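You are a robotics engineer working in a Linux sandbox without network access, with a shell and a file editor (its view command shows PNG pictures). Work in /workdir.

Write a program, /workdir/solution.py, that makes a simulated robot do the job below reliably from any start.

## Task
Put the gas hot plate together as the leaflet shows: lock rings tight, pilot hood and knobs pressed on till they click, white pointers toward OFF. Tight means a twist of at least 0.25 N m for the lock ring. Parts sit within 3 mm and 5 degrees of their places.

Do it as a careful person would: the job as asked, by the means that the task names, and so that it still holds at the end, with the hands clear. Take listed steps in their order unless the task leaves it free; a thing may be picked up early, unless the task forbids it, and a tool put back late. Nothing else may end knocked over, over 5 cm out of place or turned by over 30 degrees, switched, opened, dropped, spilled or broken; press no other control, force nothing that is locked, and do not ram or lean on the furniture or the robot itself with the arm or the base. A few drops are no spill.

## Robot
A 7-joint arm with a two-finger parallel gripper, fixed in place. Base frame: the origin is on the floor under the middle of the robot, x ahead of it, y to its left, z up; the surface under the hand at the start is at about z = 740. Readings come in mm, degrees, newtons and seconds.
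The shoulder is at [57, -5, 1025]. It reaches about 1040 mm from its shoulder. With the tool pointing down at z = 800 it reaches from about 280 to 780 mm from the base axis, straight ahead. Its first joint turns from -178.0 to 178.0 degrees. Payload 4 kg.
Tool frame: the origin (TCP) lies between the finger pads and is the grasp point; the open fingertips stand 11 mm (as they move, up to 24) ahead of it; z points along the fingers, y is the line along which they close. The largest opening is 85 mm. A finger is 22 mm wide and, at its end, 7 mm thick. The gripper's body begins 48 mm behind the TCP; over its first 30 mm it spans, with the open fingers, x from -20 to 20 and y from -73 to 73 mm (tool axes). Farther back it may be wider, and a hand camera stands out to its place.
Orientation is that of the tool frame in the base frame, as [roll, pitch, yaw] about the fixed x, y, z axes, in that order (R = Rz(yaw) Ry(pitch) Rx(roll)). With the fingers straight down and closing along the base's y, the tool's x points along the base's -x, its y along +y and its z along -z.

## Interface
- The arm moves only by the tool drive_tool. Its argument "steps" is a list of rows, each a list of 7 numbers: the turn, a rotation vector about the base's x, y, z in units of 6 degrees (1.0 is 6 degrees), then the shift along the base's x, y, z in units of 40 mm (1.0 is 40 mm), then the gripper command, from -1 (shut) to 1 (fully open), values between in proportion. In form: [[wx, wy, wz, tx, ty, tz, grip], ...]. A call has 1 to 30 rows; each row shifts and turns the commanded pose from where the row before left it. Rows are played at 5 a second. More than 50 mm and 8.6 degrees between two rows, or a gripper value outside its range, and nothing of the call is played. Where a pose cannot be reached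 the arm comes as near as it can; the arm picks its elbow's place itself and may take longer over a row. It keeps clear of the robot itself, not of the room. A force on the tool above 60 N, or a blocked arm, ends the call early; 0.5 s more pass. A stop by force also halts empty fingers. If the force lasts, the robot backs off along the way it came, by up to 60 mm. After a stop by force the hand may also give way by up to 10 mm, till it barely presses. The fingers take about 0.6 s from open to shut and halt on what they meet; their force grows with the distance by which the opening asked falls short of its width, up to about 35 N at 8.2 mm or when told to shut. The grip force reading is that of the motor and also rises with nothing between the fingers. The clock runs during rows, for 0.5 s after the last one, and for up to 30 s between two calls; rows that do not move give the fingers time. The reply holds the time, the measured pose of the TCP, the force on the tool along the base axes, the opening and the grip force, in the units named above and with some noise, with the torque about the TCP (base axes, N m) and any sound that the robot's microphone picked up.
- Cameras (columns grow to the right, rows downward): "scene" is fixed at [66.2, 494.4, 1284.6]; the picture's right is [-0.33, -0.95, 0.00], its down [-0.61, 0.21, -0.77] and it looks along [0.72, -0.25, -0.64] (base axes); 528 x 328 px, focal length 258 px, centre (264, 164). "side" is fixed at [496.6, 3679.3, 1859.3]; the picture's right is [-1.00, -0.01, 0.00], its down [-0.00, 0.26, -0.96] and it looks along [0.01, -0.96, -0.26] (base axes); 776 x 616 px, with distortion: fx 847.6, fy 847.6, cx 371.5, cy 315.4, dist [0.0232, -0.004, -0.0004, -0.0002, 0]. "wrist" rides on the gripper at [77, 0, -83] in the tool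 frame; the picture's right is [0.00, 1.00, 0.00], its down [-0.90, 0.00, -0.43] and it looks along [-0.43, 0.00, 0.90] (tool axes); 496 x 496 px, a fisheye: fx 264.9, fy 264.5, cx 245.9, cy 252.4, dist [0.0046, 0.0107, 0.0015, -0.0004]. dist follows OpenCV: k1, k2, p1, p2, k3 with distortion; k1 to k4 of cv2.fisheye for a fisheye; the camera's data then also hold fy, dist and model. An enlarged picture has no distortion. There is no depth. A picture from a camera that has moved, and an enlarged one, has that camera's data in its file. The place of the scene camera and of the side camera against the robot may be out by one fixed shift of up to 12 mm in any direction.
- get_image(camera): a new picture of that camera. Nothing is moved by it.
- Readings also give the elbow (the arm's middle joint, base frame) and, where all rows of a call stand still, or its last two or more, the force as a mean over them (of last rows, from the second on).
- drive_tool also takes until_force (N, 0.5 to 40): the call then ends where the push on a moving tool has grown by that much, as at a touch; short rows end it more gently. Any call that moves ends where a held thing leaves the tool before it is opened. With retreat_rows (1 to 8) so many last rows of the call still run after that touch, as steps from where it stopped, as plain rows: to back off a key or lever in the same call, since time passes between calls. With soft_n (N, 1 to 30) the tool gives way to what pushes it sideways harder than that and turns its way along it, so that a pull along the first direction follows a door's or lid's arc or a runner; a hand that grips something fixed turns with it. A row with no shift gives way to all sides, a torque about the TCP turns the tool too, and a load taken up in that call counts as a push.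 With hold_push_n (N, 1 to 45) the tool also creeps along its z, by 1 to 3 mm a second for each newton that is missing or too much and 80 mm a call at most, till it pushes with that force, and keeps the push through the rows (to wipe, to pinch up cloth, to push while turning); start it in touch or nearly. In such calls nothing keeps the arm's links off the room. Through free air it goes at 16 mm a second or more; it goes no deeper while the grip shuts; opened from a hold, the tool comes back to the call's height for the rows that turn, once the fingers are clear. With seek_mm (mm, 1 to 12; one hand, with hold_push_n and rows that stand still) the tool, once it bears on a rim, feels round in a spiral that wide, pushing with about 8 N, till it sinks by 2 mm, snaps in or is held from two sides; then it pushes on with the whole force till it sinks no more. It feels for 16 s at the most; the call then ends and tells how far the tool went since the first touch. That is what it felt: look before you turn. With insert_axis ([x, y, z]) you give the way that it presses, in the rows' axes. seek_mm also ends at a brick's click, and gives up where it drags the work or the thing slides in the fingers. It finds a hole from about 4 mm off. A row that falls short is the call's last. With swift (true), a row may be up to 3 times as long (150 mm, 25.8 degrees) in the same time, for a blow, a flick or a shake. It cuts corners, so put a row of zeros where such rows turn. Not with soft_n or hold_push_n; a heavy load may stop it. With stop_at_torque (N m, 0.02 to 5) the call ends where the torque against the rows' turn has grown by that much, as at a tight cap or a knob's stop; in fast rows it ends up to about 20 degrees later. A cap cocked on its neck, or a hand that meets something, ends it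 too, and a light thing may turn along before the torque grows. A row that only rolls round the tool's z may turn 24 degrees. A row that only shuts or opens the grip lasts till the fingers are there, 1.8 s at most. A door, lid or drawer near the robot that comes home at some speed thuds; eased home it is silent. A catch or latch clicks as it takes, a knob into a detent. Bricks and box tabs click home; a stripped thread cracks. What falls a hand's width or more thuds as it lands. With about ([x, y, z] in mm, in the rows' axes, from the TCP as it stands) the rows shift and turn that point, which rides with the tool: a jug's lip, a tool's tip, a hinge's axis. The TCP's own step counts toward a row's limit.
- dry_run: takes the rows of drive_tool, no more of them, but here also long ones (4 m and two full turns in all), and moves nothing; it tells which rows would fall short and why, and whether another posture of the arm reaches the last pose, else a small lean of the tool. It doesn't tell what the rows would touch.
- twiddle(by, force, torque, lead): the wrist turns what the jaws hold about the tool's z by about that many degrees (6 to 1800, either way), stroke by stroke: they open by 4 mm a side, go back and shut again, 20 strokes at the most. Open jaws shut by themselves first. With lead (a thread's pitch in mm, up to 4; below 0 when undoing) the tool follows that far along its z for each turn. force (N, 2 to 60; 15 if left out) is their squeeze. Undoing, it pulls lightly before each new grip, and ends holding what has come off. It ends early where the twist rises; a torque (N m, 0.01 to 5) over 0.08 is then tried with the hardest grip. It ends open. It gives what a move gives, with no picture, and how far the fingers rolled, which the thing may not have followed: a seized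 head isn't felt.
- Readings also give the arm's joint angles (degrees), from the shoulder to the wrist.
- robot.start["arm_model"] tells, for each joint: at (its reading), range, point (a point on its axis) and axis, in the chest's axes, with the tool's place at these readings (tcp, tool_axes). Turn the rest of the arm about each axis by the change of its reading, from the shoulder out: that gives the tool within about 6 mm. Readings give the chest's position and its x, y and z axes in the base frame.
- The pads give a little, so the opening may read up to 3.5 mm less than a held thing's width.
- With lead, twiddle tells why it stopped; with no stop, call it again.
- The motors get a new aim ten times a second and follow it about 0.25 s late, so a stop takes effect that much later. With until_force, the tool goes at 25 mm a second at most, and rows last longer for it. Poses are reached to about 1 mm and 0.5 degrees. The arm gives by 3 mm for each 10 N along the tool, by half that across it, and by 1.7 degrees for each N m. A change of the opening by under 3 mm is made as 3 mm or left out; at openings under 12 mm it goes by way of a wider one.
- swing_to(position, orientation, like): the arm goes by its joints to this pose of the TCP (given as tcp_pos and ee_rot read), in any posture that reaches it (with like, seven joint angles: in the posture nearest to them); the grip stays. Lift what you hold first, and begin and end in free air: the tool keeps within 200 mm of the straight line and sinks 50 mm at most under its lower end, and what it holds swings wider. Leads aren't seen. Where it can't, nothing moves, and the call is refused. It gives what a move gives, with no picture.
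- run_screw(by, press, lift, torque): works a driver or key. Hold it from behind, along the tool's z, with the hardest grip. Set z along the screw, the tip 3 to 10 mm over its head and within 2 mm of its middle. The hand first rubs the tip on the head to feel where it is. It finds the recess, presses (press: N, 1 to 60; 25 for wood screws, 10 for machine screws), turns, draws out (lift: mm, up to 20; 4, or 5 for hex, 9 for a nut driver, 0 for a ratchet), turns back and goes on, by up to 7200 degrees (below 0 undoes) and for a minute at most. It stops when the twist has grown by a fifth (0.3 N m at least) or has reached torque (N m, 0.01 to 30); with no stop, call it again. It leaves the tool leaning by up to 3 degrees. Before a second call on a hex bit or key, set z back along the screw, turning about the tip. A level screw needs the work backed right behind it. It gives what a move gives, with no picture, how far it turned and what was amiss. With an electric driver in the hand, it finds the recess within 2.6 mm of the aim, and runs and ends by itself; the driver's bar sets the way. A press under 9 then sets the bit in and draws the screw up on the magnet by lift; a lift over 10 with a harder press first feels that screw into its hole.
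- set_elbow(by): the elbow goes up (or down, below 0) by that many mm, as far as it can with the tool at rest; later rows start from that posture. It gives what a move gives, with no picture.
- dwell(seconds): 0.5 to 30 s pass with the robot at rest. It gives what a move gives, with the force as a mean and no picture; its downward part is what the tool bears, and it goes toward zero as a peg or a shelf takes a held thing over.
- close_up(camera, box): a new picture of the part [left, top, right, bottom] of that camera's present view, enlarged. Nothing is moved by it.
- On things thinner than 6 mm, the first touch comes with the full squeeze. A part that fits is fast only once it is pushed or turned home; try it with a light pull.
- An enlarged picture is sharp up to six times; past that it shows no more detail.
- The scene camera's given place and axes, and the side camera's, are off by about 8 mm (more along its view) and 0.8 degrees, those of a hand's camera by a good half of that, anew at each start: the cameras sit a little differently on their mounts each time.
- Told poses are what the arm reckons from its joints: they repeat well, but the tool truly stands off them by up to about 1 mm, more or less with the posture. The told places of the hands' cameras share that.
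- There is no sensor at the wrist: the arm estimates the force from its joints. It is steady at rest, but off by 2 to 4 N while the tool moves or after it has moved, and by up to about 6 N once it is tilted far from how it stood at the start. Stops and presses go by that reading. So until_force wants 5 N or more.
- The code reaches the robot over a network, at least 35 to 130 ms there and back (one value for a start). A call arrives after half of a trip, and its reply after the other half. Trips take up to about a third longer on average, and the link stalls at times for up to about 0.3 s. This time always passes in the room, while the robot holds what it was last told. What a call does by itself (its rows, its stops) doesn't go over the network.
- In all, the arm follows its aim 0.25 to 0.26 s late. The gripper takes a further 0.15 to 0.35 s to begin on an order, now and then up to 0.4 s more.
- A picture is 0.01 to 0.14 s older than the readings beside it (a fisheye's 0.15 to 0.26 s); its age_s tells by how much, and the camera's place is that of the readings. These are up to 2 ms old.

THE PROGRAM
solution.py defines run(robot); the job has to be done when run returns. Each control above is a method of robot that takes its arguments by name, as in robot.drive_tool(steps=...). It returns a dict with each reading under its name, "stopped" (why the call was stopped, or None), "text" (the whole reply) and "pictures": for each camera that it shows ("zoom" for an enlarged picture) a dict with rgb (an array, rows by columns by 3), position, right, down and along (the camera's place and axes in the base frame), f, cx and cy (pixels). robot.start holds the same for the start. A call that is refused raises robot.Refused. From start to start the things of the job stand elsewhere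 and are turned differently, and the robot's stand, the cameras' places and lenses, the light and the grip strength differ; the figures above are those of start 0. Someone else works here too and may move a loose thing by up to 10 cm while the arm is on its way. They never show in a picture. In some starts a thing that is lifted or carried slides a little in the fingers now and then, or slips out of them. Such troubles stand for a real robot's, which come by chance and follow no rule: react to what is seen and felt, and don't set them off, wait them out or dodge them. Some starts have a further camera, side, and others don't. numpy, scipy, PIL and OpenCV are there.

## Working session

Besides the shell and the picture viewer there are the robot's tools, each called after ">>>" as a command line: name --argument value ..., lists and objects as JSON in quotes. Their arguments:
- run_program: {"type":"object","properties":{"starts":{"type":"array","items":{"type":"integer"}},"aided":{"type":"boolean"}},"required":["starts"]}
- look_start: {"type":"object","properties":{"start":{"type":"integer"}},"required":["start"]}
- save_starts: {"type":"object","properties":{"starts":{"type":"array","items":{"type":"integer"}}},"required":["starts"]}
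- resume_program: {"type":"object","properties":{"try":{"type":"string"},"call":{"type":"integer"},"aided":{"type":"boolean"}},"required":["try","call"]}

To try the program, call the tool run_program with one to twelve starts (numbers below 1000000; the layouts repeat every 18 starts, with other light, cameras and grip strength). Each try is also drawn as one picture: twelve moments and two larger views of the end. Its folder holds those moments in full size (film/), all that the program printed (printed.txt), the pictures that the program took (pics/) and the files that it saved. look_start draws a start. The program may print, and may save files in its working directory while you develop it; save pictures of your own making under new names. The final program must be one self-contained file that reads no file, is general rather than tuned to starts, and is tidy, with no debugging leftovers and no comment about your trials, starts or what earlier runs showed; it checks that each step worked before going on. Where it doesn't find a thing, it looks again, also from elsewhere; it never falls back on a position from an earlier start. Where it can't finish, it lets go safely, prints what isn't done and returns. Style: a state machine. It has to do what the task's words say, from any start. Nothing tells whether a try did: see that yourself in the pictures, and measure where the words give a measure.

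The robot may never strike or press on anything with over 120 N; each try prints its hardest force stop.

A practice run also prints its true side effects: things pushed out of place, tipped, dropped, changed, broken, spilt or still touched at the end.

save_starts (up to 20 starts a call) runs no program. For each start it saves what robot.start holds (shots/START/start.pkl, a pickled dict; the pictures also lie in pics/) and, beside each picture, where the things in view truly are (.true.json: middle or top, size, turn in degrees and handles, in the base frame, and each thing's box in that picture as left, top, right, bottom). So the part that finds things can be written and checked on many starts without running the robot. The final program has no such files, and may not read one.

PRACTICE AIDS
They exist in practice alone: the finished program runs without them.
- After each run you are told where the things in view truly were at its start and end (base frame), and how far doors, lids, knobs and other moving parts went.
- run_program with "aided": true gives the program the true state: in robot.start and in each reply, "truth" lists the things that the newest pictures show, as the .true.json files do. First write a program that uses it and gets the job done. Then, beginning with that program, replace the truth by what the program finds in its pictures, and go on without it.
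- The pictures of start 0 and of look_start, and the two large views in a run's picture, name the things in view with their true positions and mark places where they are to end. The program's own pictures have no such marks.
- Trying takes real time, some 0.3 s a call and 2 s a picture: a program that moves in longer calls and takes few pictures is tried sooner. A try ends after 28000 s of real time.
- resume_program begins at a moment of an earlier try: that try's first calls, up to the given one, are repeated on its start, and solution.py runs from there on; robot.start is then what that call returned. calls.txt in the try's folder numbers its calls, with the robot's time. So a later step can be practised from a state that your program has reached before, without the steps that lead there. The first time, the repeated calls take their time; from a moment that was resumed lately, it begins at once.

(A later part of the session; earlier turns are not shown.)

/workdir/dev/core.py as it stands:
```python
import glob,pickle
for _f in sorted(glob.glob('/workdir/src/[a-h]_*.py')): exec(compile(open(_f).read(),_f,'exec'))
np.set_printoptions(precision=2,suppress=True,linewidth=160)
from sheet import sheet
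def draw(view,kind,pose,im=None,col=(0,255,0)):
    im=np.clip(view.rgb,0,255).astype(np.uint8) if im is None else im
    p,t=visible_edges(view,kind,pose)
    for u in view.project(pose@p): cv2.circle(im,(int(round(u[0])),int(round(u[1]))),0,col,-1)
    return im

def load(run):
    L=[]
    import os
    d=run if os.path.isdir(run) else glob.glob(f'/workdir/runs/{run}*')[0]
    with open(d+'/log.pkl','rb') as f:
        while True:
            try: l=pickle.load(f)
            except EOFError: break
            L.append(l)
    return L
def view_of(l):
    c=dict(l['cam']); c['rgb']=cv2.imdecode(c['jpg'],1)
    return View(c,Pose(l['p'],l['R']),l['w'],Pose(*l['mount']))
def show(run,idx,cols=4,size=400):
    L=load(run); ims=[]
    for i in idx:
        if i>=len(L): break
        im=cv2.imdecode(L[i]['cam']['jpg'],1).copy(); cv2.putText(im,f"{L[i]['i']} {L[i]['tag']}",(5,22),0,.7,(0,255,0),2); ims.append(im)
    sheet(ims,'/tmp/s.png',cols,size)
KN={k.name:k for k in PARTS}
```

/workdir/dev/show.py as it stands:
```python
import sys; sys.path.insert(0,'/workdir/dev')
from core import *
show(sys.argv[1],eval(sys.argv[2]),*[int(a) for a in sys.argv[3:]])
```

```bash
cd /workdir && cut -c1-190 runs/012_start1/out.txt
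```

```text
FIND_PLATE pilot hood #0 t=0.0
CALIBRATE pilot hood #3 t=8.6
   feel True left [-0.32  0.01 14.32] F [0.1, -0.9, -0.6] 
   plate [619.99  -2.9  810.13] yaw -89.8 tilt 0.0 mount [-6.31  4.51  1.48] [-0.08 -0.05 -0.42]
SURVEY pilot hood #22 t=40.6
   loose [('knob', 0.89), ('ring', 0.99), ('head', 0.98), ('ring', 0.96), ('head', 0.94), ('cap', 0.94), ('cap', 0.93), ('hood', 0.86), ('knob', 0.84), ('grate', 0.78), ('grate', 0.75), ('bo
LOCATE pilot hood #54 t=84.6
   pic 17 examine s0.52 n233 d [-0.6  -0.28] yaw 95.9 err [-1.2  3.2  0.1] true yaw 96.0 tilt 90 foot 740.0
   plan  15.8 w18 (23,19,-51) (-29,-53,-29)
PICK pilot hood #59 t=92.8
   pic 18 hood s0.73 n251 d [ 1.01 -2.7   0.04] turn [ 0.  0. -0.] tilt 90.0 err [-0.2  0.5  0.2] true yaw 96.0 tilt 90 foot 740.0
   pic 19 hood s0.79 n278 d [-0.34  0.39  0.13] turn [ 0.   0.  -0.2] tilt 90.0 err [-0.5  0.8  0.3] true yaw 96.0 tilt 90 foot 740.0
   pic 20 hood s0.61 n171 d [-0.28 -0.25  0.94] turn [ 0.4  0.  -0.1] tilt 90.5 err [-0.3  0.5  0.5] true yaw -168.0 tilt 90 foot 785.0
SEAT pilot hood #72 t=110.2
   pic 21 hood s0.71 n171 d [-0.07 -0.03  0.25] turn [-0.  -0.1  0. ] tilt 0.2 err [-0.5 -0.6  0.2] true yaw 168.0 tilt 0 foot 853.0
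   pic 21 pin s0.43 n116 d [-0.51 -1.19 -0.  ] turn [ 0. -0.  0.] tilt 0.0 
   feel True left [ 0.68 -1.11  3.96] F [0.2, -1.7, 0.8] above seat 1.0
      #89 drive_tool [602.6, 0.4, 832.6] F [-6.2, -0.6, 17.2] w 18.0 heard: snap
CHECK pilot hood #92 t=134.2
   pic 22 hood s0.76 n271 d [-0.17 -0.55  0.5 ] turn [-0.2  0.8  0. ] tilt 0.8 err [-0.2  0.5  0.6] true yaw 169.0 tilt 0 foot 814.0
LOCATE drip bowl #96 t=139.7
   pic 24 examine s0.90 n214 d [-0.57 -2.02] yaw -0.0 err [0.3 0.3 0.8] true yaw -91.0 tilt 0 foot 740.0
   plan  0.4 w2.7 (0,0,-4) (-0,-0,27)
PICK drip bowl #101 t=144.6
   pic 25 bowl s0.76 n266 d [-0.35  0.58  0.06] turn [ 0.  0. -0.] tilt 0.0 err [-0.   0.9  0.9] true yaw -91.0 tilt 0 foot 740.0
   pic 26 bowl s0.62 n211 d [-0.01  0.34 -0.07] turn [-0.  0.  0.] tilt 0.0 err [-0.   1.2  0.8] true yaw -91.0 tilt 0 foot 740.0
   pic 27 bowl s0.77 n175 d [-0.79  0.51  0.09] turn [-0.2  0.2  0. ] tilt 0.2 err [-0.   1.1  0.2] true yaw -91.0 tilt 0 foot 784.0
SEAT drip bowl #114 t=160.1
   pic 28 bowl s0.72 n175 d [ 0.26 -0.1   0.15] turn [-0.2 -0.3 -0. ] tilt 0.5 err [-1.5  0.7  0. ] true yaw -16.0 tilt 0 foot 857.0
   pic 28 post s1.00 n43 d [ 0.07 -0.78 -0.  ] turn [ 0. -0.  0.] tilt 0.0 
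   feel True left [ 0.73  0.16 21.61] F [-0.1, -0.2, -0.8] above seat 19.0
   feel True left [ 1.23 -0.44 21.61] F [-0.4, -0.3, 1.8] above seat 19.2
   feel True left [ 0.18 -0.09 22.11] F [-0.3, 0.2, -2.3] above seat 19.5
   feel False left [ 1.28 -0.29  3.51] F [-0.8, -0.5, 3.5] above seat 0.9
CHECK drip bowl #142 t=193.4
   pic 29 bowl s0.98 n191 d [ 0.7  -0.37  0.13] turn [ 0.1  0.2 -0. ] tilt 0.2 err [-0.6 -0.3  0.8] true yaw -16.0 tilt 0 foot 810.0
SURVEY drip bowl #146 t=198.3
   loose [('ring', 0.99), ('head', 0.99), ('cap', 0.94), ('knob', 0.93), ('bowl', 0.85), ('head', 0.98), ('cap', 0.96), ('knob', 0.92), ('ring', 0.89), ('grate', 0.73), ('grate', 0.78)]
LOCATE drip bowl #194 t=262.9
   pic 46 examine s0.83 n215 d [-0.14  1.89] yaw -0.0 err [-0.6  0.1  0.8] true yaw 89.0 tilt 0 foot 740.0
   plan  0.4 w2.7 (-0,0,-4) (-0,-0,1)
PICK drip bowl #199 t=267.7
   pic 47 bowl s0.58 n266 d [-0.75 -0.19  0.07] turn [ 0.  0. -0.] tilt 0.0 err [-1.4 -0.1  0.8] true yaw 89.0 tilt 0 foot 740.0
   pic 48 bowl s0.65 n211 d [0.1  0.05 0.  ] turn [-0.  0.  0.] tilt 0.0 err [-1.3 -0.   0.8] true yaw 89.0 tilt 0 foot 740.0
      #210 drive_tool [428.6, 250.2, 811.0] F [0.6, 0.7, -1.5] w 0.0 stopped in row 6: the held thing left the tool
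   TROUBLE stopped in row 6: the held thing left the tool; the commanded pose is now the measured one | #210 drive_tool 6  281.6 [428.6, 250.2, 811.0] [180.0, -0.1, 30.1] F [0.6, 0.7, -1.5] 
RECOVER drip bowl #210 t=281.6
LOCATE drip bowl #212 t=284.5
   pic 50 examine s0.83 n216 d [ 0.25 -0.07] yaw -0.0 err [-0.9 -0.1  0.8] true yaw 87.0 tilt 0 foot 740.0
   plan  0.4 w2.7 (-0,0,-4) (-0,-0,1)
PICK drip bowl #217 t=288.7
   pic 51 bowl s0.64 n264 d [-0.14 -0.16  0.1 ] turn [ 0.  0. -0.] tilt 0.0 err [-1.1 -0.2  0.9] true yaw 87.0 tilt 0 foot 740.0
   pic 52 bowl s0.66 n213 d [-0.26  0.48 -0.03] turn [-0.  0.  0.] tilt 0.0 err [-1.3  0.3  0.8] true yaw 87.0 tilt 0 foot 740.0
   pic 53 bowl s0.77 n180 d [-0.2  -0.28 -0.5 ] turn [-0.7 -0.1  0. ] tilt 0.8 err [-1.2  0.5 -0. ] true yaw 87.0 tilt 1 foot 784.0
SEAT drip bowl #230 t=304.2
   pic 54 bowl s0.74 n179 d [-0.11 -0.22 -0.01] turn [-0.5 -0.1 -0. ] tilt 0.5 err [-0.9  1.2  0.2] true yaw 42.0 tilt 0 foot 857.0
   pic 54 post s1.00 n38 d [-0.82 -0.1   0.  ] turn [-0. -0.  0.] tilt 0.0 
   feel False left [0.88 0.61 4.14] F [-2.2, 0.0, 5.3] above seat 1.2
CHECK drip bowl #241 t=320.8
   pic 55 bowl s1.00 n191 d [0.39 0.3  0.39] turn [0.1 0.2 0. ] tilt 0.2 err [-0.4  0.4  1. ] true yaw 42.0 tilt 0 foot 810.0
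LOCATE lock ring #245 t=325.4
   pic 57 examine s0.93 n242 d [-0.28 -0.51] yaw -0.0 err [-0.6 -0.1  0.2] true yaw 114.0 tilt 0 foot 740.0
   plan  0.4 w48 (-0,0,-5) (-0,-0,6)
PICK lock ring #250 t=333.4
   pic 58 ring s0.00 n269 d [0. 0. 0.] turn [0. 0. 0.] tilt 0.0 err [ 66.4 -21.1   0.2] true yaw 109.0 tilt 0 foot 740.0
   TROUBLE the lock ring is not where it was | #253 dwell   337.8 [475.2, 488.4, 822.9] [-180.0, 0.1, 45.1] F [0.3, -1.0, -0.2] T [0.2, 0.01, -0.05] w 84.7 0.1
RECOVER lock ring #254 t=337.8
LOCATE lock ring #256 t=340.4
LOCATE lock ring #260 t=343.6
   pic 61 examine s0.88 n261 d [-1.1   0.04] yaw -0.0 err [ 0.1 -0.2  0.2] true yaw 109.0 tilt 0 foot 740.0
   plan  0.4 w48 (-0,0,4) (-0,-0,6)
PICK lock ring #265 t=347.2
   pic 62 ring s0.95 n269 d [-0.48  0.1   0.1 ] turn [-0.  0. -0.] tilt 0.0 err [-0.4 -0.1  0.3] true yaw 109.0 tilt 0 foot 740.0
   pic 63 ring s0.94 n266 d [ 0.26 -0.25  0.06] turn [-0.  0. -0.] tilt 0.0 err [-0.1 -0.4  0.3] true yaw 109.0 tilt 0 foot 740.0
   pic 64 ring s0.95 n213 d [ 0.12 -0.48  1.29] turn [-0.2  0.1  0. ] tilt 0.1 err [-0.6 -0.4  0.4] true yaw 109.0 tilt 0 foot 785.0
SEAT lock ring #278 t=362.4
   pic 65 ring s0.95 n210 d [ 0.13 -0.02  0.05] turn [ 0.  -0.1  0. ] tilt 0.2 err [-0.6  0.2  1. ] true yaw 60.0 tilt 0 foot 856.0
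   pic 65 post s0.92 n121 d [ 0.06 -0.68  0.02] turn [ 0.  0. -0.] tilt 0.0 
   feel True left [ 0.32 -0.03  7.95] F [0.2, -0.6, -0.4] above seat 5.0
TIGHTEN lock ring #289 t=378.5
   feel False left [-0.02 -0.09  0.01] F [0.4, -0.1, -2.0] 
      #295 twiddle [621.1, 87.9, 838.8] F [0.8, 0.5, -0.7] w 70.7 fingers rolled: 720.0 strokes: 5
      #296 twiddle [620.1, 87.8, 838.2] F [-0.1, -0.9, -1.6] w 69.7 fingers rolled: 331.0 strokes: 4 stopped: the twist at the wrist rose to the torque asked for
CHECK lock ring #297 t=478.2
   pic 66 ring s0.80 n153 d [ 0.39 -0.29  0.05] turn [-0.1  0.2 -0. ] tilt 0.3 err [-0.9  0.8  0.2] true yaw 43.0 tilt 0 foot 813.0
LOCATE lock ring #301 t=485.1
   pic 68 examine s0.92 n262 d [-0.26 -0.07] yaw 0.0 err [-0.2  0.   0.1] true yaw -44.0 tilt 0 foot 740.0
   plan  0.4 w48 (0,0,5) (0,-0,-5)
PICK lock ring #306 t=492.0
   pic 69 ring s0.93 n268 d [-0.16  0.05  0.03] turn [ 0.  0. -0.] tilt 0.0 err [-0.3  0.1  0.2] true yaw -44.0 tilt 0 foot 740.0
   pic 70 ring s0.96 n266 d [-0.02 -0.05  0.04] turn [ 0.  0. -0.] tilt 0.0 err [-0.3  0.   0.2] true yaw -44.0 tilt 0 foot 740.0
   pic 71 ring s0.96 n227 d [-0.38 -0.14  0.68] turn [ 0.3 -0.1  0. ] tilt 0.1 err [-0.5  0.3  0.3] true yaw -44.0 tilt 0 foot 785.0
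SEAT lock ring #319 t=506.9
   pic 72 ring s0.93 n227 d [ 0.03 -0.03  0.09] turn [-0. -0.  0.] tilt 0.1 err [ 0.1 -0.3  0.6] true yaw -14.0 tilt 0 foot 857.0
   pic 72 post s0.85 n112 d [-0.61 -0.39  0.03] turn [ 0.  0. -0.] tilt 0.0 
   feel True left [ 0.16  1.09 22.47] F [0.1, 0.2, -1.0] above seat 19.5
   feel True left [-0.14  0.79 22.17] F [1.7, 0.2, -1.0] above seat 19.2
   feel True left [ 0.51 -0.27 22.37] F [0.2, -0.2, -0.7] above seat 19.4
   feel True left [-0.19 -0.07 22.17] F [0.2, 0.1, 0.4] above seat 19.2
   pic 73 ring s0.93 n227 d [-0.03  0.02  0.  ] turn [-0.1 -0.2  0. ] tilt 0.3 err [ 0.1 -0.3  0.8] true yaw -14.0 tilt 0 foot 857.0
   pic 73 post s0.91 n111 d [-0.57 -0.38  0.01] turn [ 0.  0. -0.] tilt 0.0 
   feel True left [-0.27  0.22 20.68] F [-0.3, -0.7, -2.5] above seat 17.7
   feel True left [0.58 0.68 7.68] F [1.1, 0.5, -1.0] above seat 4.7
TIGHTEN lock ring #363 t=551.8
   feel False left [-0.19  0.81 -0.63] F [0.4, -0.7, 0.3] 
      #371 twiddle [619.8, -95.2, 838.6] F [0.4, -0.6, -1.0] w 70.7 fingers rolled: 720.0 strokes: 5
      #372 twiddle [620.1, -94.9, 837.2] F [0.6, 0.0, -0.4] w 70.7 fingers rolled: 332.0 strokes: 4 stopped: the twist at the wrist rose to the torque asked for
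CHECK lock ring #373 t=652.2
   pic 74 ring s0.72 n169 d [-0.58 -0.44  0.17] turn [ 0.1 -0.8 -0. ] tilt 0.8 err [-0.3  0.7  0.3] true yaw -28.0 tilt 0 foot 813.0
LOCATE large burner head #377 t=659.2
   pic 76 examine s1.00 n152 d [ 1.06 -1.8 ] yaw 0.0 err [-0.9 -0.   0.1] true yaw -96.0 tilt 0 foot 740.0
   plan  0.3 w56 (0,-0,12) (-0,-0,6)
PICK large burner head #382 t=664.4
   pic 77 head s0.92 n215 d [-0.26 -0.25  0.1 ] turn [ 0.  0. -0.] tilt 0.0 err [-1.2 -0.3  0.2] true yaw -96.0 tilt 0 foot 740.0
   pic 78 head s0.96 n215 d [-0.01 -0.17  0.14] turn [ 0.  0. -0.] tilt 0.0 err [-1.2 -0.5  0.3] true yaw -96.0 tilt 0 foot 740.0
   pic 79 head s0.97 n171 d [ 0.42 -0.54  0.62] turn [-0.4  0.2  0. ] tilt 0.5 err [-1.  -0.2  0.1] true yaw -96.0 tilt 1 foot 784.0
SEAT large burner head #395 t=679.6
   pic 80 head s0.79 n171 d [ 0.43  0.15 -1.53] turn [ 0.5 -1.3 -0. ] tilt 1.6 err [-0.1  0.2  0.5] true yaw -64.0 tilt 1 foot 855.0
   pic 80 post s0.48 n74 d [ 0.34 -0.86 -0.  ] turn [0. 0. 0.] tilt 0.0 
   feel False left [ 0.6  -0.37  3.25] F [-1.4, 0.0, 4.3] above seat 0.2
CHECK large burner head #403 t=692.4
   pic 81 head s0.97 n152 d [ 0.75 -0.88  0.02] turn [0.3 0.1 0. ] tilt 0.3 err [-0.5  0.2  0.1] true yaw -64.0 tilt 0 foot 820.0
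LOCATE small burner head #407 t=696.2
   pic 83 examine s0.92 n174 d [1.05 1.29] yaw 0.0 err [-0.3 -0.3  0.1] true yaw 1.0 tilt 0 foot 740.0
   plan  0.3 w42 (-0,-0,-3) (-0,0,-5)
PICK small burner head #412 t=702.4
   pic 84 head s0.79 n192 d [ 0.28 -0.14  0.07] turn [-0.  0. -0.] tilt 0.0 err [-0.  -0.5  0.2] true yaw 1.0 tilt 0 foot 740.0
   pic 85 head s0.91 n192 d [-0.24 -0.05  0.12] turn [-0.  0. -0.] tilt 0.0 err [-0.3 -0.5  0.3] true yaw 1.0 tilt 0 foot 740.0
   pic 86 head s0.90 n145 d [0.52 0.03 1.12] turn [-0.7 -0.3  0. ] tilt 0.6 err [-0.6 -0.  -0.1] true yaw 1.0 tilt 1 foot 784.0
SEAT small burner head #425 t=717.2
   pic 87 head s0.88 n144 d [-0.   -0.01 -0.07] turn [-0.2  0.  -0. ] tilt 0.2 err [-0.3 -0.   0.3] true yaw -59.0 tilt 0 foot 857.0
   pic 87 post s0.54 n128 d [-0.61 -0.58  0.  ] turn [ 0.  0. -0.] tilt 0.0 
   feel True left [-0.77 -0.19  3.31] F [0.8, -0.7, 0.2] above seat 0.3
CHECK small burner head #434 t=732.2
   pic 88 head s0.89 n186 d [-1.18 -0.72  0.16] turn [ 0.2  0.2 -0. ] tilt 0.3 err [0.1 0.4 0.3] true yaw -59.0 tilt 0 foot 820.0
LOCATE large burner cap #438 t=736.2
   pic 90 examine s1.00 n125 d [ 0.85 -0.54] yaw 0.0 err [-0.9 -0.6  0.2] true yaw -52.0 tilt 0 foot 740.0
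   plan  0.6 w58 (-0,-0,16) (-0,0,6)
PICK large burner cap #443 t=742.1
   pic 91 cap s0.78 n137 d [-0.06  0.02 -0.05] turn [ 0. -0.  0.] tilt 0.0 err [-1.  -0.6  0.1] true yaw -52.0 tilt 0 foot 740.0
   pic 92 cap s0.62 n137 d [ 0.18 -0.21 -0.03] turn [ 0. -0.  0.] tilt 0.0 err [-0.8 -0.8  0.1] true yaw -52.0 tilt 0 foot 740.0
   pic 93 cap s0.97 n103 d [ 0.21 -0.19 -0.64] turn [ 0.4 -0.3  0. ] tilt 0.6 err [-1.  -1.  -1.3] true yaw -52.0 tilt 0 foot 784.0
SEAT large burner cap #456 t=757.3
   pic 94 cap s0.95 n104 d [-0.08 -0.1  -0.09] turn [-0.   0.3 -0. ] tilt 0.1 err [-0.7 -0.3 -1. ] true yaw -81.0 tilt 0 foot 870.0
   pic 94 head s0.91 n119 d [ 0.61 -0.99 -0.  ] turn [0. 0. 0.] tilt 0.0 err [-0.6  0.1  0.1] true yaw -64.0 tilt 0 foot 820.0
   feel False left [0.09 0.05 2.2 ] F [-0.1, 0.5, 2.2] above seat -0.8
CHECK large burner cap #467 t=771.1
   pic 95 cap s0.00 n121 d [0. 0. 0.] turn [-0.  0. -0.] tilt 0.0 err [-1.3  1.1  0.3] true yaw -81.0 tilt 0 foot 837.0
LOCATE small burner cap #471 t=774.9
   pic 97 examine s1.00 n121 d [-0.53  0.46] yaw 0.0 err [-0.7 -0.1  0.2] true yaw -147.0 tilt 0 foot 740.0
   plan  0.6 w44 (-0,-0,1) (-0,0,-5)
PICK small burner cap #476 t=780.0
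   pic 98 cap s0.88 n108 d [-0.16  0.11 -0.04] turn [-0. -0.  0.] tilt 0.0 err [-0.8  0.   0.2] true yaw -147.0 tilt 0 foot 740.0
   pic 99 cap s0.73 n108 d [ 0.48 -0.11 -0.08] turn [-0. -0.  0.] tilt 0.0 err [-0.4 -0.1  0.1] true yaw -147.0 tilt 0 foot 740.0
   pic 100 cap s0.98 n65 d [-0.65 -0.36  0.37] turn [-0.3 -0.5 -0. ] tilt 0.6 err [-0.7 -0.5 -0.7] true yaw -147.0 tilt 1 foot 785.0
SEAT small burner cap #489 t=794.9
   pic 101 cap s0.98 n65 d [-0.01  0.01 -0.05] turn [-0.2 -0.1  0. ] tilt 0.2 err [-0.7 -0.1 -1.7] true yaw -162.0 tilt 1 foot 870.0
   pic 101 head s0.90 n110 d [-1.14 -0.6   0.01] turn [ 0. -0. -0.] tilt 0.0 err [0.1 0.5 0.1] true yaw -59.0 tilt 0 foot 820.0
   feel False left [ 0.37 -0.14  2.06] F [-1.6, -0.3, 3.6] above seat -0.9
CHECK small burner cap #497 t=806.5
   pic 102 cap s0.51 n118 d [-0.11 -0.5  -0.59] turn [ 0.1 -0.4  0. ] tilt 0.4 err [ 0.1  0.6 -0.3] true yaw -162.0 tilt 0 foot 837.0
LOCATE pan grate #501 t=810.4
   pic 104 examine s0.73 n707 d [-0.01  0.58] yaw 23.8 err [-0.9 -0.2 -0.5] true yaw 23.0 tilt 0 foot 740.0
   plan  0.8 w6.5 (0,-0,-4) (-0,-0,-9)
PICK pan grate #506 t=816.1
   pic 105 grate s0.78 n699 d [-0.08  0.05 -0.04] turn [0. 0. 0.] tilt 0.0 err [-1.  -0.2 -0.6] true yaw 23.0 tilt 0 foot 740.0
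   pic 106 grate s0.90 n554 d [ 0.07 -0.54  0.01] turn [ 0.  0. -0.] tilt 0.0 err [-0.9 -0.7 -0.5] true yaw 23.0 tilt 0 foot 740.0
   pic 107 grate s0.89 n517 d [-0.43 -0.32  1.35] turn [-0.1 -0.   0.3] tilt 0.2 err [-0.4  0.4 -0.8] true yaw 24.0 tilt 0 foot 783.0
SEAT pan grate #519 t=831.2
   pic 108 grate s0.79 n516 d [-0.06 -0.05  0.02] turn [0.  0.  0.1] tilt 0.2 err [-1.   0.8 -0.9] true yaw 0.0 tilt 0 foot 834.0
   pic 108 holes s1.00 n280 d [ 0.25 -0.2   0.02] turn [ 0. -0. -0.] tilt 0.0 
   feel True left [ 0.67 -0.82  2.3 ] F [0.8, -0.9, -3.5] above seat -0.6
CHECK pan grate #531 t=846.8
   pic 109 grate s0.69 n705 d [ 1.03 -0.29 -0.81] turn [0.1 0.  0.2] tilt 0.1 err [-0.2  0.8 -0.7] true yaw 0.0 tilt 0 foot 802.0
LOCATE pan grate #535 t=851.0
   pic 111 examine s0.88 n670 d [-0.29  0.49] yaw 15.4 err [-0.1  0.5 -0.3] true yaw -165.0 tilt 0 foot 740.0
   plan  0.8 w6.5 (0,-0,45) (0,-0,10)
PICK pan grate #540 t=857.8
   pic 112 grate s0.78 n701 d [-0.09  0.11 -0.15] turn [ 0. -0. -0.] tilt 0.0 err [-0.2  0.6 -0.5] true yaw -165.0 tilt 0 foot 740.0
   pic 113 grate s0.88 n554 d [-0.23 -0.66 -0.03] turn [ 0. -0. -0.] tilt 0.0 err [-0.5 -0.1 -0.5] true yaw -165.0 tilt 0 foot 740.0
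   pic 114 grate s0.85 n517 d [-1.24 -0.45  0.43] turn [ 0.2 -0.1  0.3] tilt 0.2 err [ 0.3  0.3 -0.3] true yaw -165.0 tilt 0 foot 784.0
SEAT pan grate #553 t=873.9
   pic 115 grate s0.75 n517 d [ 0.02 -0.01 -0.1 ] turn [ 0.1 -0.   0.1] tilt 0.3 err [-0.3  0.5 -0.9] true yaw 180.0 tilt 0 foot 836.0
   pic 115 holes s1.00 n280 d [-0.64 -0.01  0.06] turn [0. 0. 0.] tilt 0.0 
   feel True left [ 0.51 -0.49  2.26] F [-0.5, 0.5, -3.4] above seat -0.6
CHECK pan grate #565 t=888.9
   pic 116 grate s0.70 n706 d [ 0.14 -0.25 -1.03] turn [ 0.1 -0.   0.1] tilt 0.1 err [-0.6  0.8 -0.9] true yaw 180.0 tilt 0 foot 802.0
LOCATE gas knob #569 t=893.1
   pic 118 examine s0.85 n278 d [ 0.99 -1.01] yaw -64.0 err [-1.2  0.1  0.4] true yaw -64.0 tilt 0 foot 740.0
   plan  0.9 w11.5 (0,-0,-17) (0,-0,-11)
PICK gas knob #574 t=901.0
   pic 119 knob s0.86 n306 d [ 0.28 -0.06 -0.03] turn [0. 0. 1.] tilt 0.0 err [-0.9  0.   0.4] true yaw -64.0 tilt 0 foot 740.0
   pic 120 knob s0.73 n208 d [ 0.28 -0.32 -0.02] turn [-0.   0.   0.2] tilt 0.0 err [-0.6 -0.3  0.4] true yaw -64.0 tilt 0 foot 740.0
   pic 121 knob s0.64 n121 d [-0.85 -0.76  0.51] turn [-0.  -0.6  0.7] tilt 0.6 err [-0.7 -0.2 -0.6] true yaw -63.0 tilt 0 foot 785.0
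SEAT gas knob #587 t=916.4
   pic 122 knob s0.70 n120 d [-0.01 -0.01  0.01] turn [-0.  -0.  -0.1] tilt 0.3 err [-0.7  0.5 -0.2] true yaw -90.0 tilt 0 foot 849.0
   pic 122 stem s0.76 n94 d [ 0.29 -0.04 -0.  ] turn [-0.  0.  0.] tilt 0.0 
   feel True left [ 0.04 -0.01  3.71] F [0.0, -1.1, -0.3] above seat 0.7
      #603 drive_tool [509.1, 88.8, 851.3] F [-6.9, -2.3, 18.4] w 11.9 heard: snap
CHECK gas knob #606 t=939.2
   pic 123 knob s0.85 n279 d [ 0.36 -0.26 -1.08] turn [ 0.3  0.7 -0.7] tilt 0.7 err [-0.9 -0.5 -1.1] true yaw -90.0 tilt 0 foot 813.0
LOCATE gas knob #610 t=943.2
   pic 125 examine s0.89 n287 d [-0.07 -0.84] yaw -150.0 err [-0.2  0.3  0.4] true yaw -151.0 tilt 0 foot 740.0
   plan  1.7 w11.5 (-4,-9,-21) (2,-10,14)
PICK gas knob #615 t=951.0
   pic 126 knob s0.81 n297 d [-0.18  0.06 -0.03] turn [ 0.  -0.  -0.2] tilt 0.0 err [-0.4  0.4  0.4] true yaw -151.0 tilt 0 foot 740.0
   pic 127 knob s0.78 n197 d [-0.4  -0.14  0.02] turn [ 0.  -0.   0.1] tilt 0.0 err [-0.8  0.3  0.4] true yaw -151.0 tilt 0 foot 740.0
   pic 128 knob s0.82 n112 d [-0.83  0.84  0.84] turn [ 0.4  0.2 -0.3] tilt 0.4 err [-0.2 -0.1  0.7] true yaw -150.0 tilt 0 foot 785.0
SEAT gas knob #628 t=966.4
   pic 129 knob s0.86 n114 d [ 0.12 -0.04  0.36] turn [ 0.1  0.5 -0.1] tilt 0.5 err [0.  0.4 0.4] true yaw -89.0 tilt 1 foot 849.0
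   pic 129 stem s0.50 n30 d [ 0.2  0.3 -0. ] turn [ 0. -0. -0.] tilt 0.0 
   feel True left [ 0.1  -0.76 13.82] F [0.7, -0.4, -0.9] above seat 10.8
   feel True left [ 0.7  -0.46 14.32] F [0.5, -0.6, -1.0] above seat 11.3
   feel True left [ 0.35 -0.61 14.32] F [0.3, -1.2, -0.3] above seat 11.3
   feel True left [ 1.25 -0.21 14.32] F [0.8, 0.0, -0.3] above seat 11.3
   pic 130 knob s0.84 n114 d [0.06 0.02 0.02] turn [0.1 0.3 0. ] tilt 0.1 err [ 0.1 -0.2  0.8] true yaw -89.0 tilt 1 foot 848.0
   pic 130 stem s0.00 n0 d [0. 0. 0.] turn [0. 0. 0.] tilt 0.0 
   feel True left [ 0.89 -0.27  4.66] F [1.4, -1.1, 0.6] above seat 1.7
      #672 drive_tool [505.2, -95.1, 852.8] F [-3.0, -0.4, 17.2] w 11.9 heard: snap
CHECK gas knob #675 t=1014.5
   pic 131 knob s0.87 n280 d [-0.54  0.18 -1.02] turn [-0.4  0.9  1.9] tilt 1.0 err [-0.3 -0.  -1. ] true yaw -89.0 tilt 0 foot 813.0
FINISH  #679 t=1018.3
```

View /workdir/runs/012_start1/film.png

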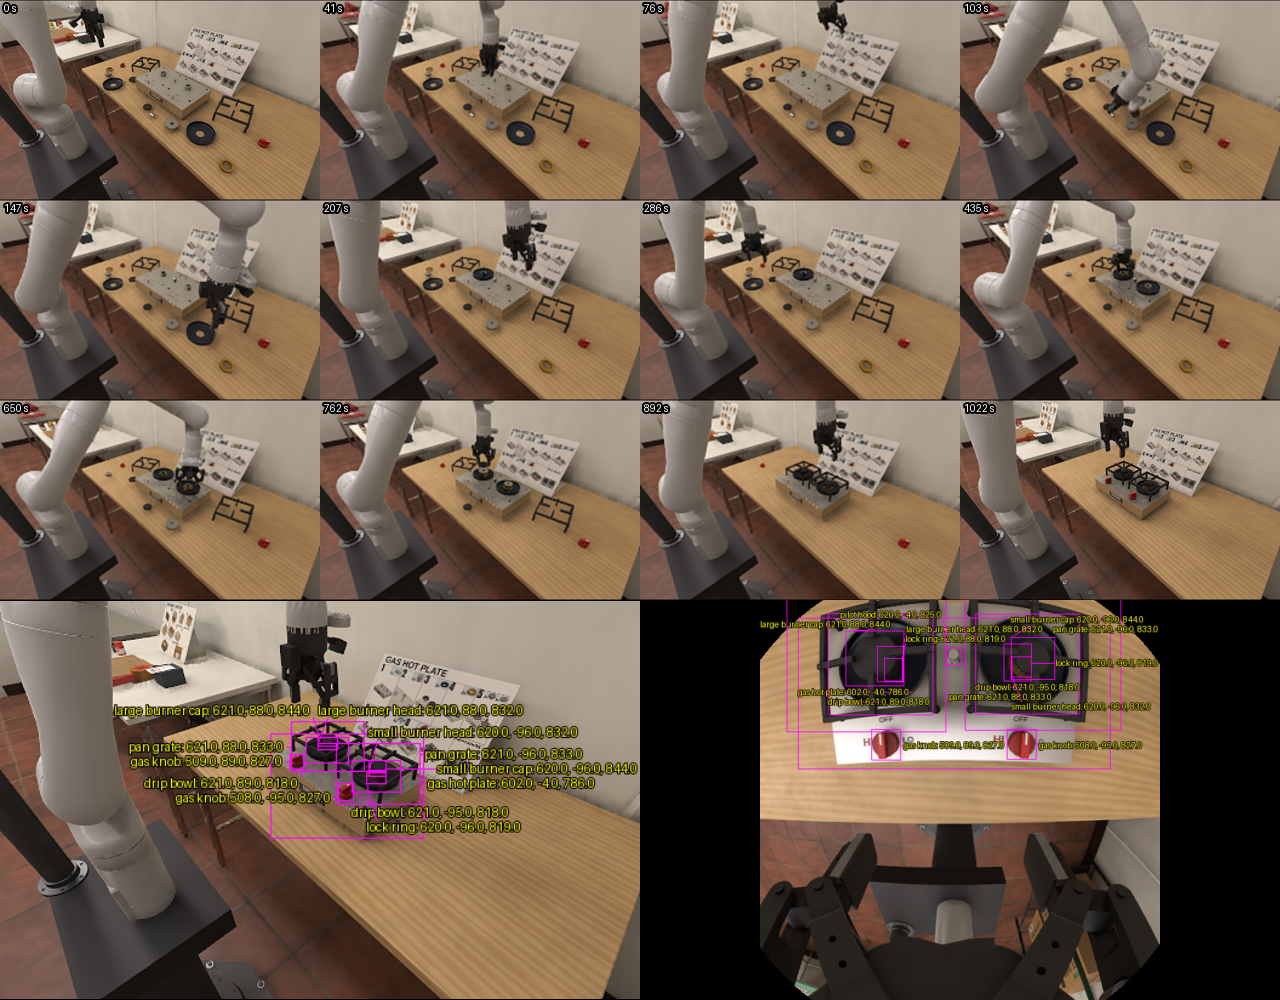

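```bash
cd /workdir && sed -n '/^#319 /,/^#345 /p' runs/012_start1/trace.txt | sed 's/ T \[[^]]*\]//; s/ q \[.*//; s/stopped in row/ROW/; s/: the force.*//' | cut -c1-130; grep -m1 loose runs/012_start1/out.txt | cut -c180-300; python3 dev/show.py 012_start1 "[17,18,19,20,21,22,95,102,122,129,109,66]" 4 380
```

```text
#319 close_up pic 71 pick ring
#320 drive_tool 5  508.6 [430.5, -440.1, 880.2] [179.9, -0.2, -44.8] F [0.0, -0.2, -2.8] w 47.9 37.5
#321 drive_tool 14  511.9 [620.5, -93.4, 879.9] [179.9, -0.1, -14.8] F [1.0, -0.8, -2.0] w 47.9 37.8
#322 dwell   513.0 [620.3, -93.9, 879.8] [179.9, -0.1, -14.8] F [1.0, -1.2, -2.2] w 47.9 37.8
#323 close_up pic 72 seat ring
#324 drive_tool 1  513.9 [619.9, -94.3, 857.5] [179.9, -0.2, -14.8] F [-0.4, -0.6, -1.5] w 47.9 37.6
#325 drive_tool 1  514.6 [620.1, -94.9, 856.5] [179.9, 0.0, -14.8] F [-0.2, -0.7, -1.8] w 47.9 37.7
#326 drive_tool 1  515.4 [619.4, -95.7, 857.7] [179.9, -0.1, -14.8] F [-0.1, -0.6, -1.2] w 47.9 37.7
#327 drive_tool 1  516.1 [619.7, -93.8, 856.6] [179.9, 0.0, -14.8] F [0.3, -0.1, -2.0] w 47.9 37.9
#328 drive_tool 13 {'until_force': 8.0} 517.7 [620.0, -93.8, 854.8] [179.9, -0.1, -14.8] F [0.1, 0.2, -1.0] w 47.9 37.2 ROW 5
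#329 drive_tool 1  518.5 [619.6, -94.5, 856.7] [179.9, 0.0, -14.8] F [0.5, -0.1, -2.2] w 47.9 37.5
#330 drive_tool 1  519.2 [620.3, -94.8, 856.7] [179.9, -0.1, -14.8] F [0.9, 0.7, -2.1] w 47.9 37.8
#331 drive_tool 1  520.0 [621.7, -94.4, 857.4] [179.9, -0.1, -14.8] F [0.9, 0.4, -2.3] w 47.9 37.5
#332 drive_tool 1  520.8 [620.8, -95.5, 856.4] [179.9, -0.1, -14.8] F [0.9, 0.8, -2.5] w 47.9 37.5
#333 drive_tool 1  521.5 [621.1, -93.9, 856.6] [179.9, -0.1, -14.8] F [1.2, 0.8, -2.3] w 47.9 37.6
#334 drive_tool 13 {'until_force': 8.0} 523.1 [620.8, -94.1, 854.5] [179.9, -0.1, -14.8] F [1.7, 0.2, -1.0] w 47.9 37.7 ROW 5
#335 drive_tool 1  523.9 [620.8, -94.2, 857.6] [179.9, -0.1, -14.8] F [0.9, -0.6, -2.3] w 47.9 37.5
#336 drive_tool 1  524.6 [619.8, -93.5, 857.0] [179.9, -0.1, -14.8] F [0.7, -0.3, -1.9] w 47.9 37.8
#337 drive_tool 1  525.4 [620.8, -94.5, 856.9] [179.9, -0.1, -14.8] F [0.4, -0.5, -2.4] w 47.9 37.8
#338 drive_tool 1  526.1 [620.3, -93.4, 857.7] [179.9, -0.1, -14.8] F [0.8, -0.4, -2.6] w 47.9 37.9
#339 drive_tool 1  526.9 [620.2, -93.5, 857.3] [179.9, -0.1, -14.8] F [0.5, -0.3, -2.7] w 47.9 37.3
#340 drive_tool 13 {'until_force': 8.0} 528.5 [620.9, -94.2, 854.7] [179.9, -0.1, -14.8] F [0.2, -0.2, -0.7] w 47.9 37.4 ROW 5
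#341 drive_tool 1  529.3 [620.7, -94.1, 857.4] [179.9, -0.1, -14.8] F [-0.1, 0.0, -2.0] w 47.9 38.0
#342 drive_tool 1  530.0 [619.9, -93.2, 856.9] [179.9, -0.1, -14.8] F [0.5, 0.0, -1.8] w 47.9 37.8
#343 drive_tool 1  530.8 [619.2, -94.2, 856.7] [179.9, -0.1, -14.8] F [0.7, 0.4, -1.3] w 47.9 37.5
#344 drive_tool 1  531.5 [619.2, -94.1, 856.8] [179.9, -0.1, -14.8] F [0.5, 0.3, -1.4] w 47.9 37.8
#345 drive_tool 13 {'until_force': 8.0} 533.1 [619.1, -94.0, 854.5] [179.8, -0.4, -14.8] F [0.2, 0.1, 0.4] w 47.9 37.7 ROW 5
0.75), ('bowl', 0.74)]
```

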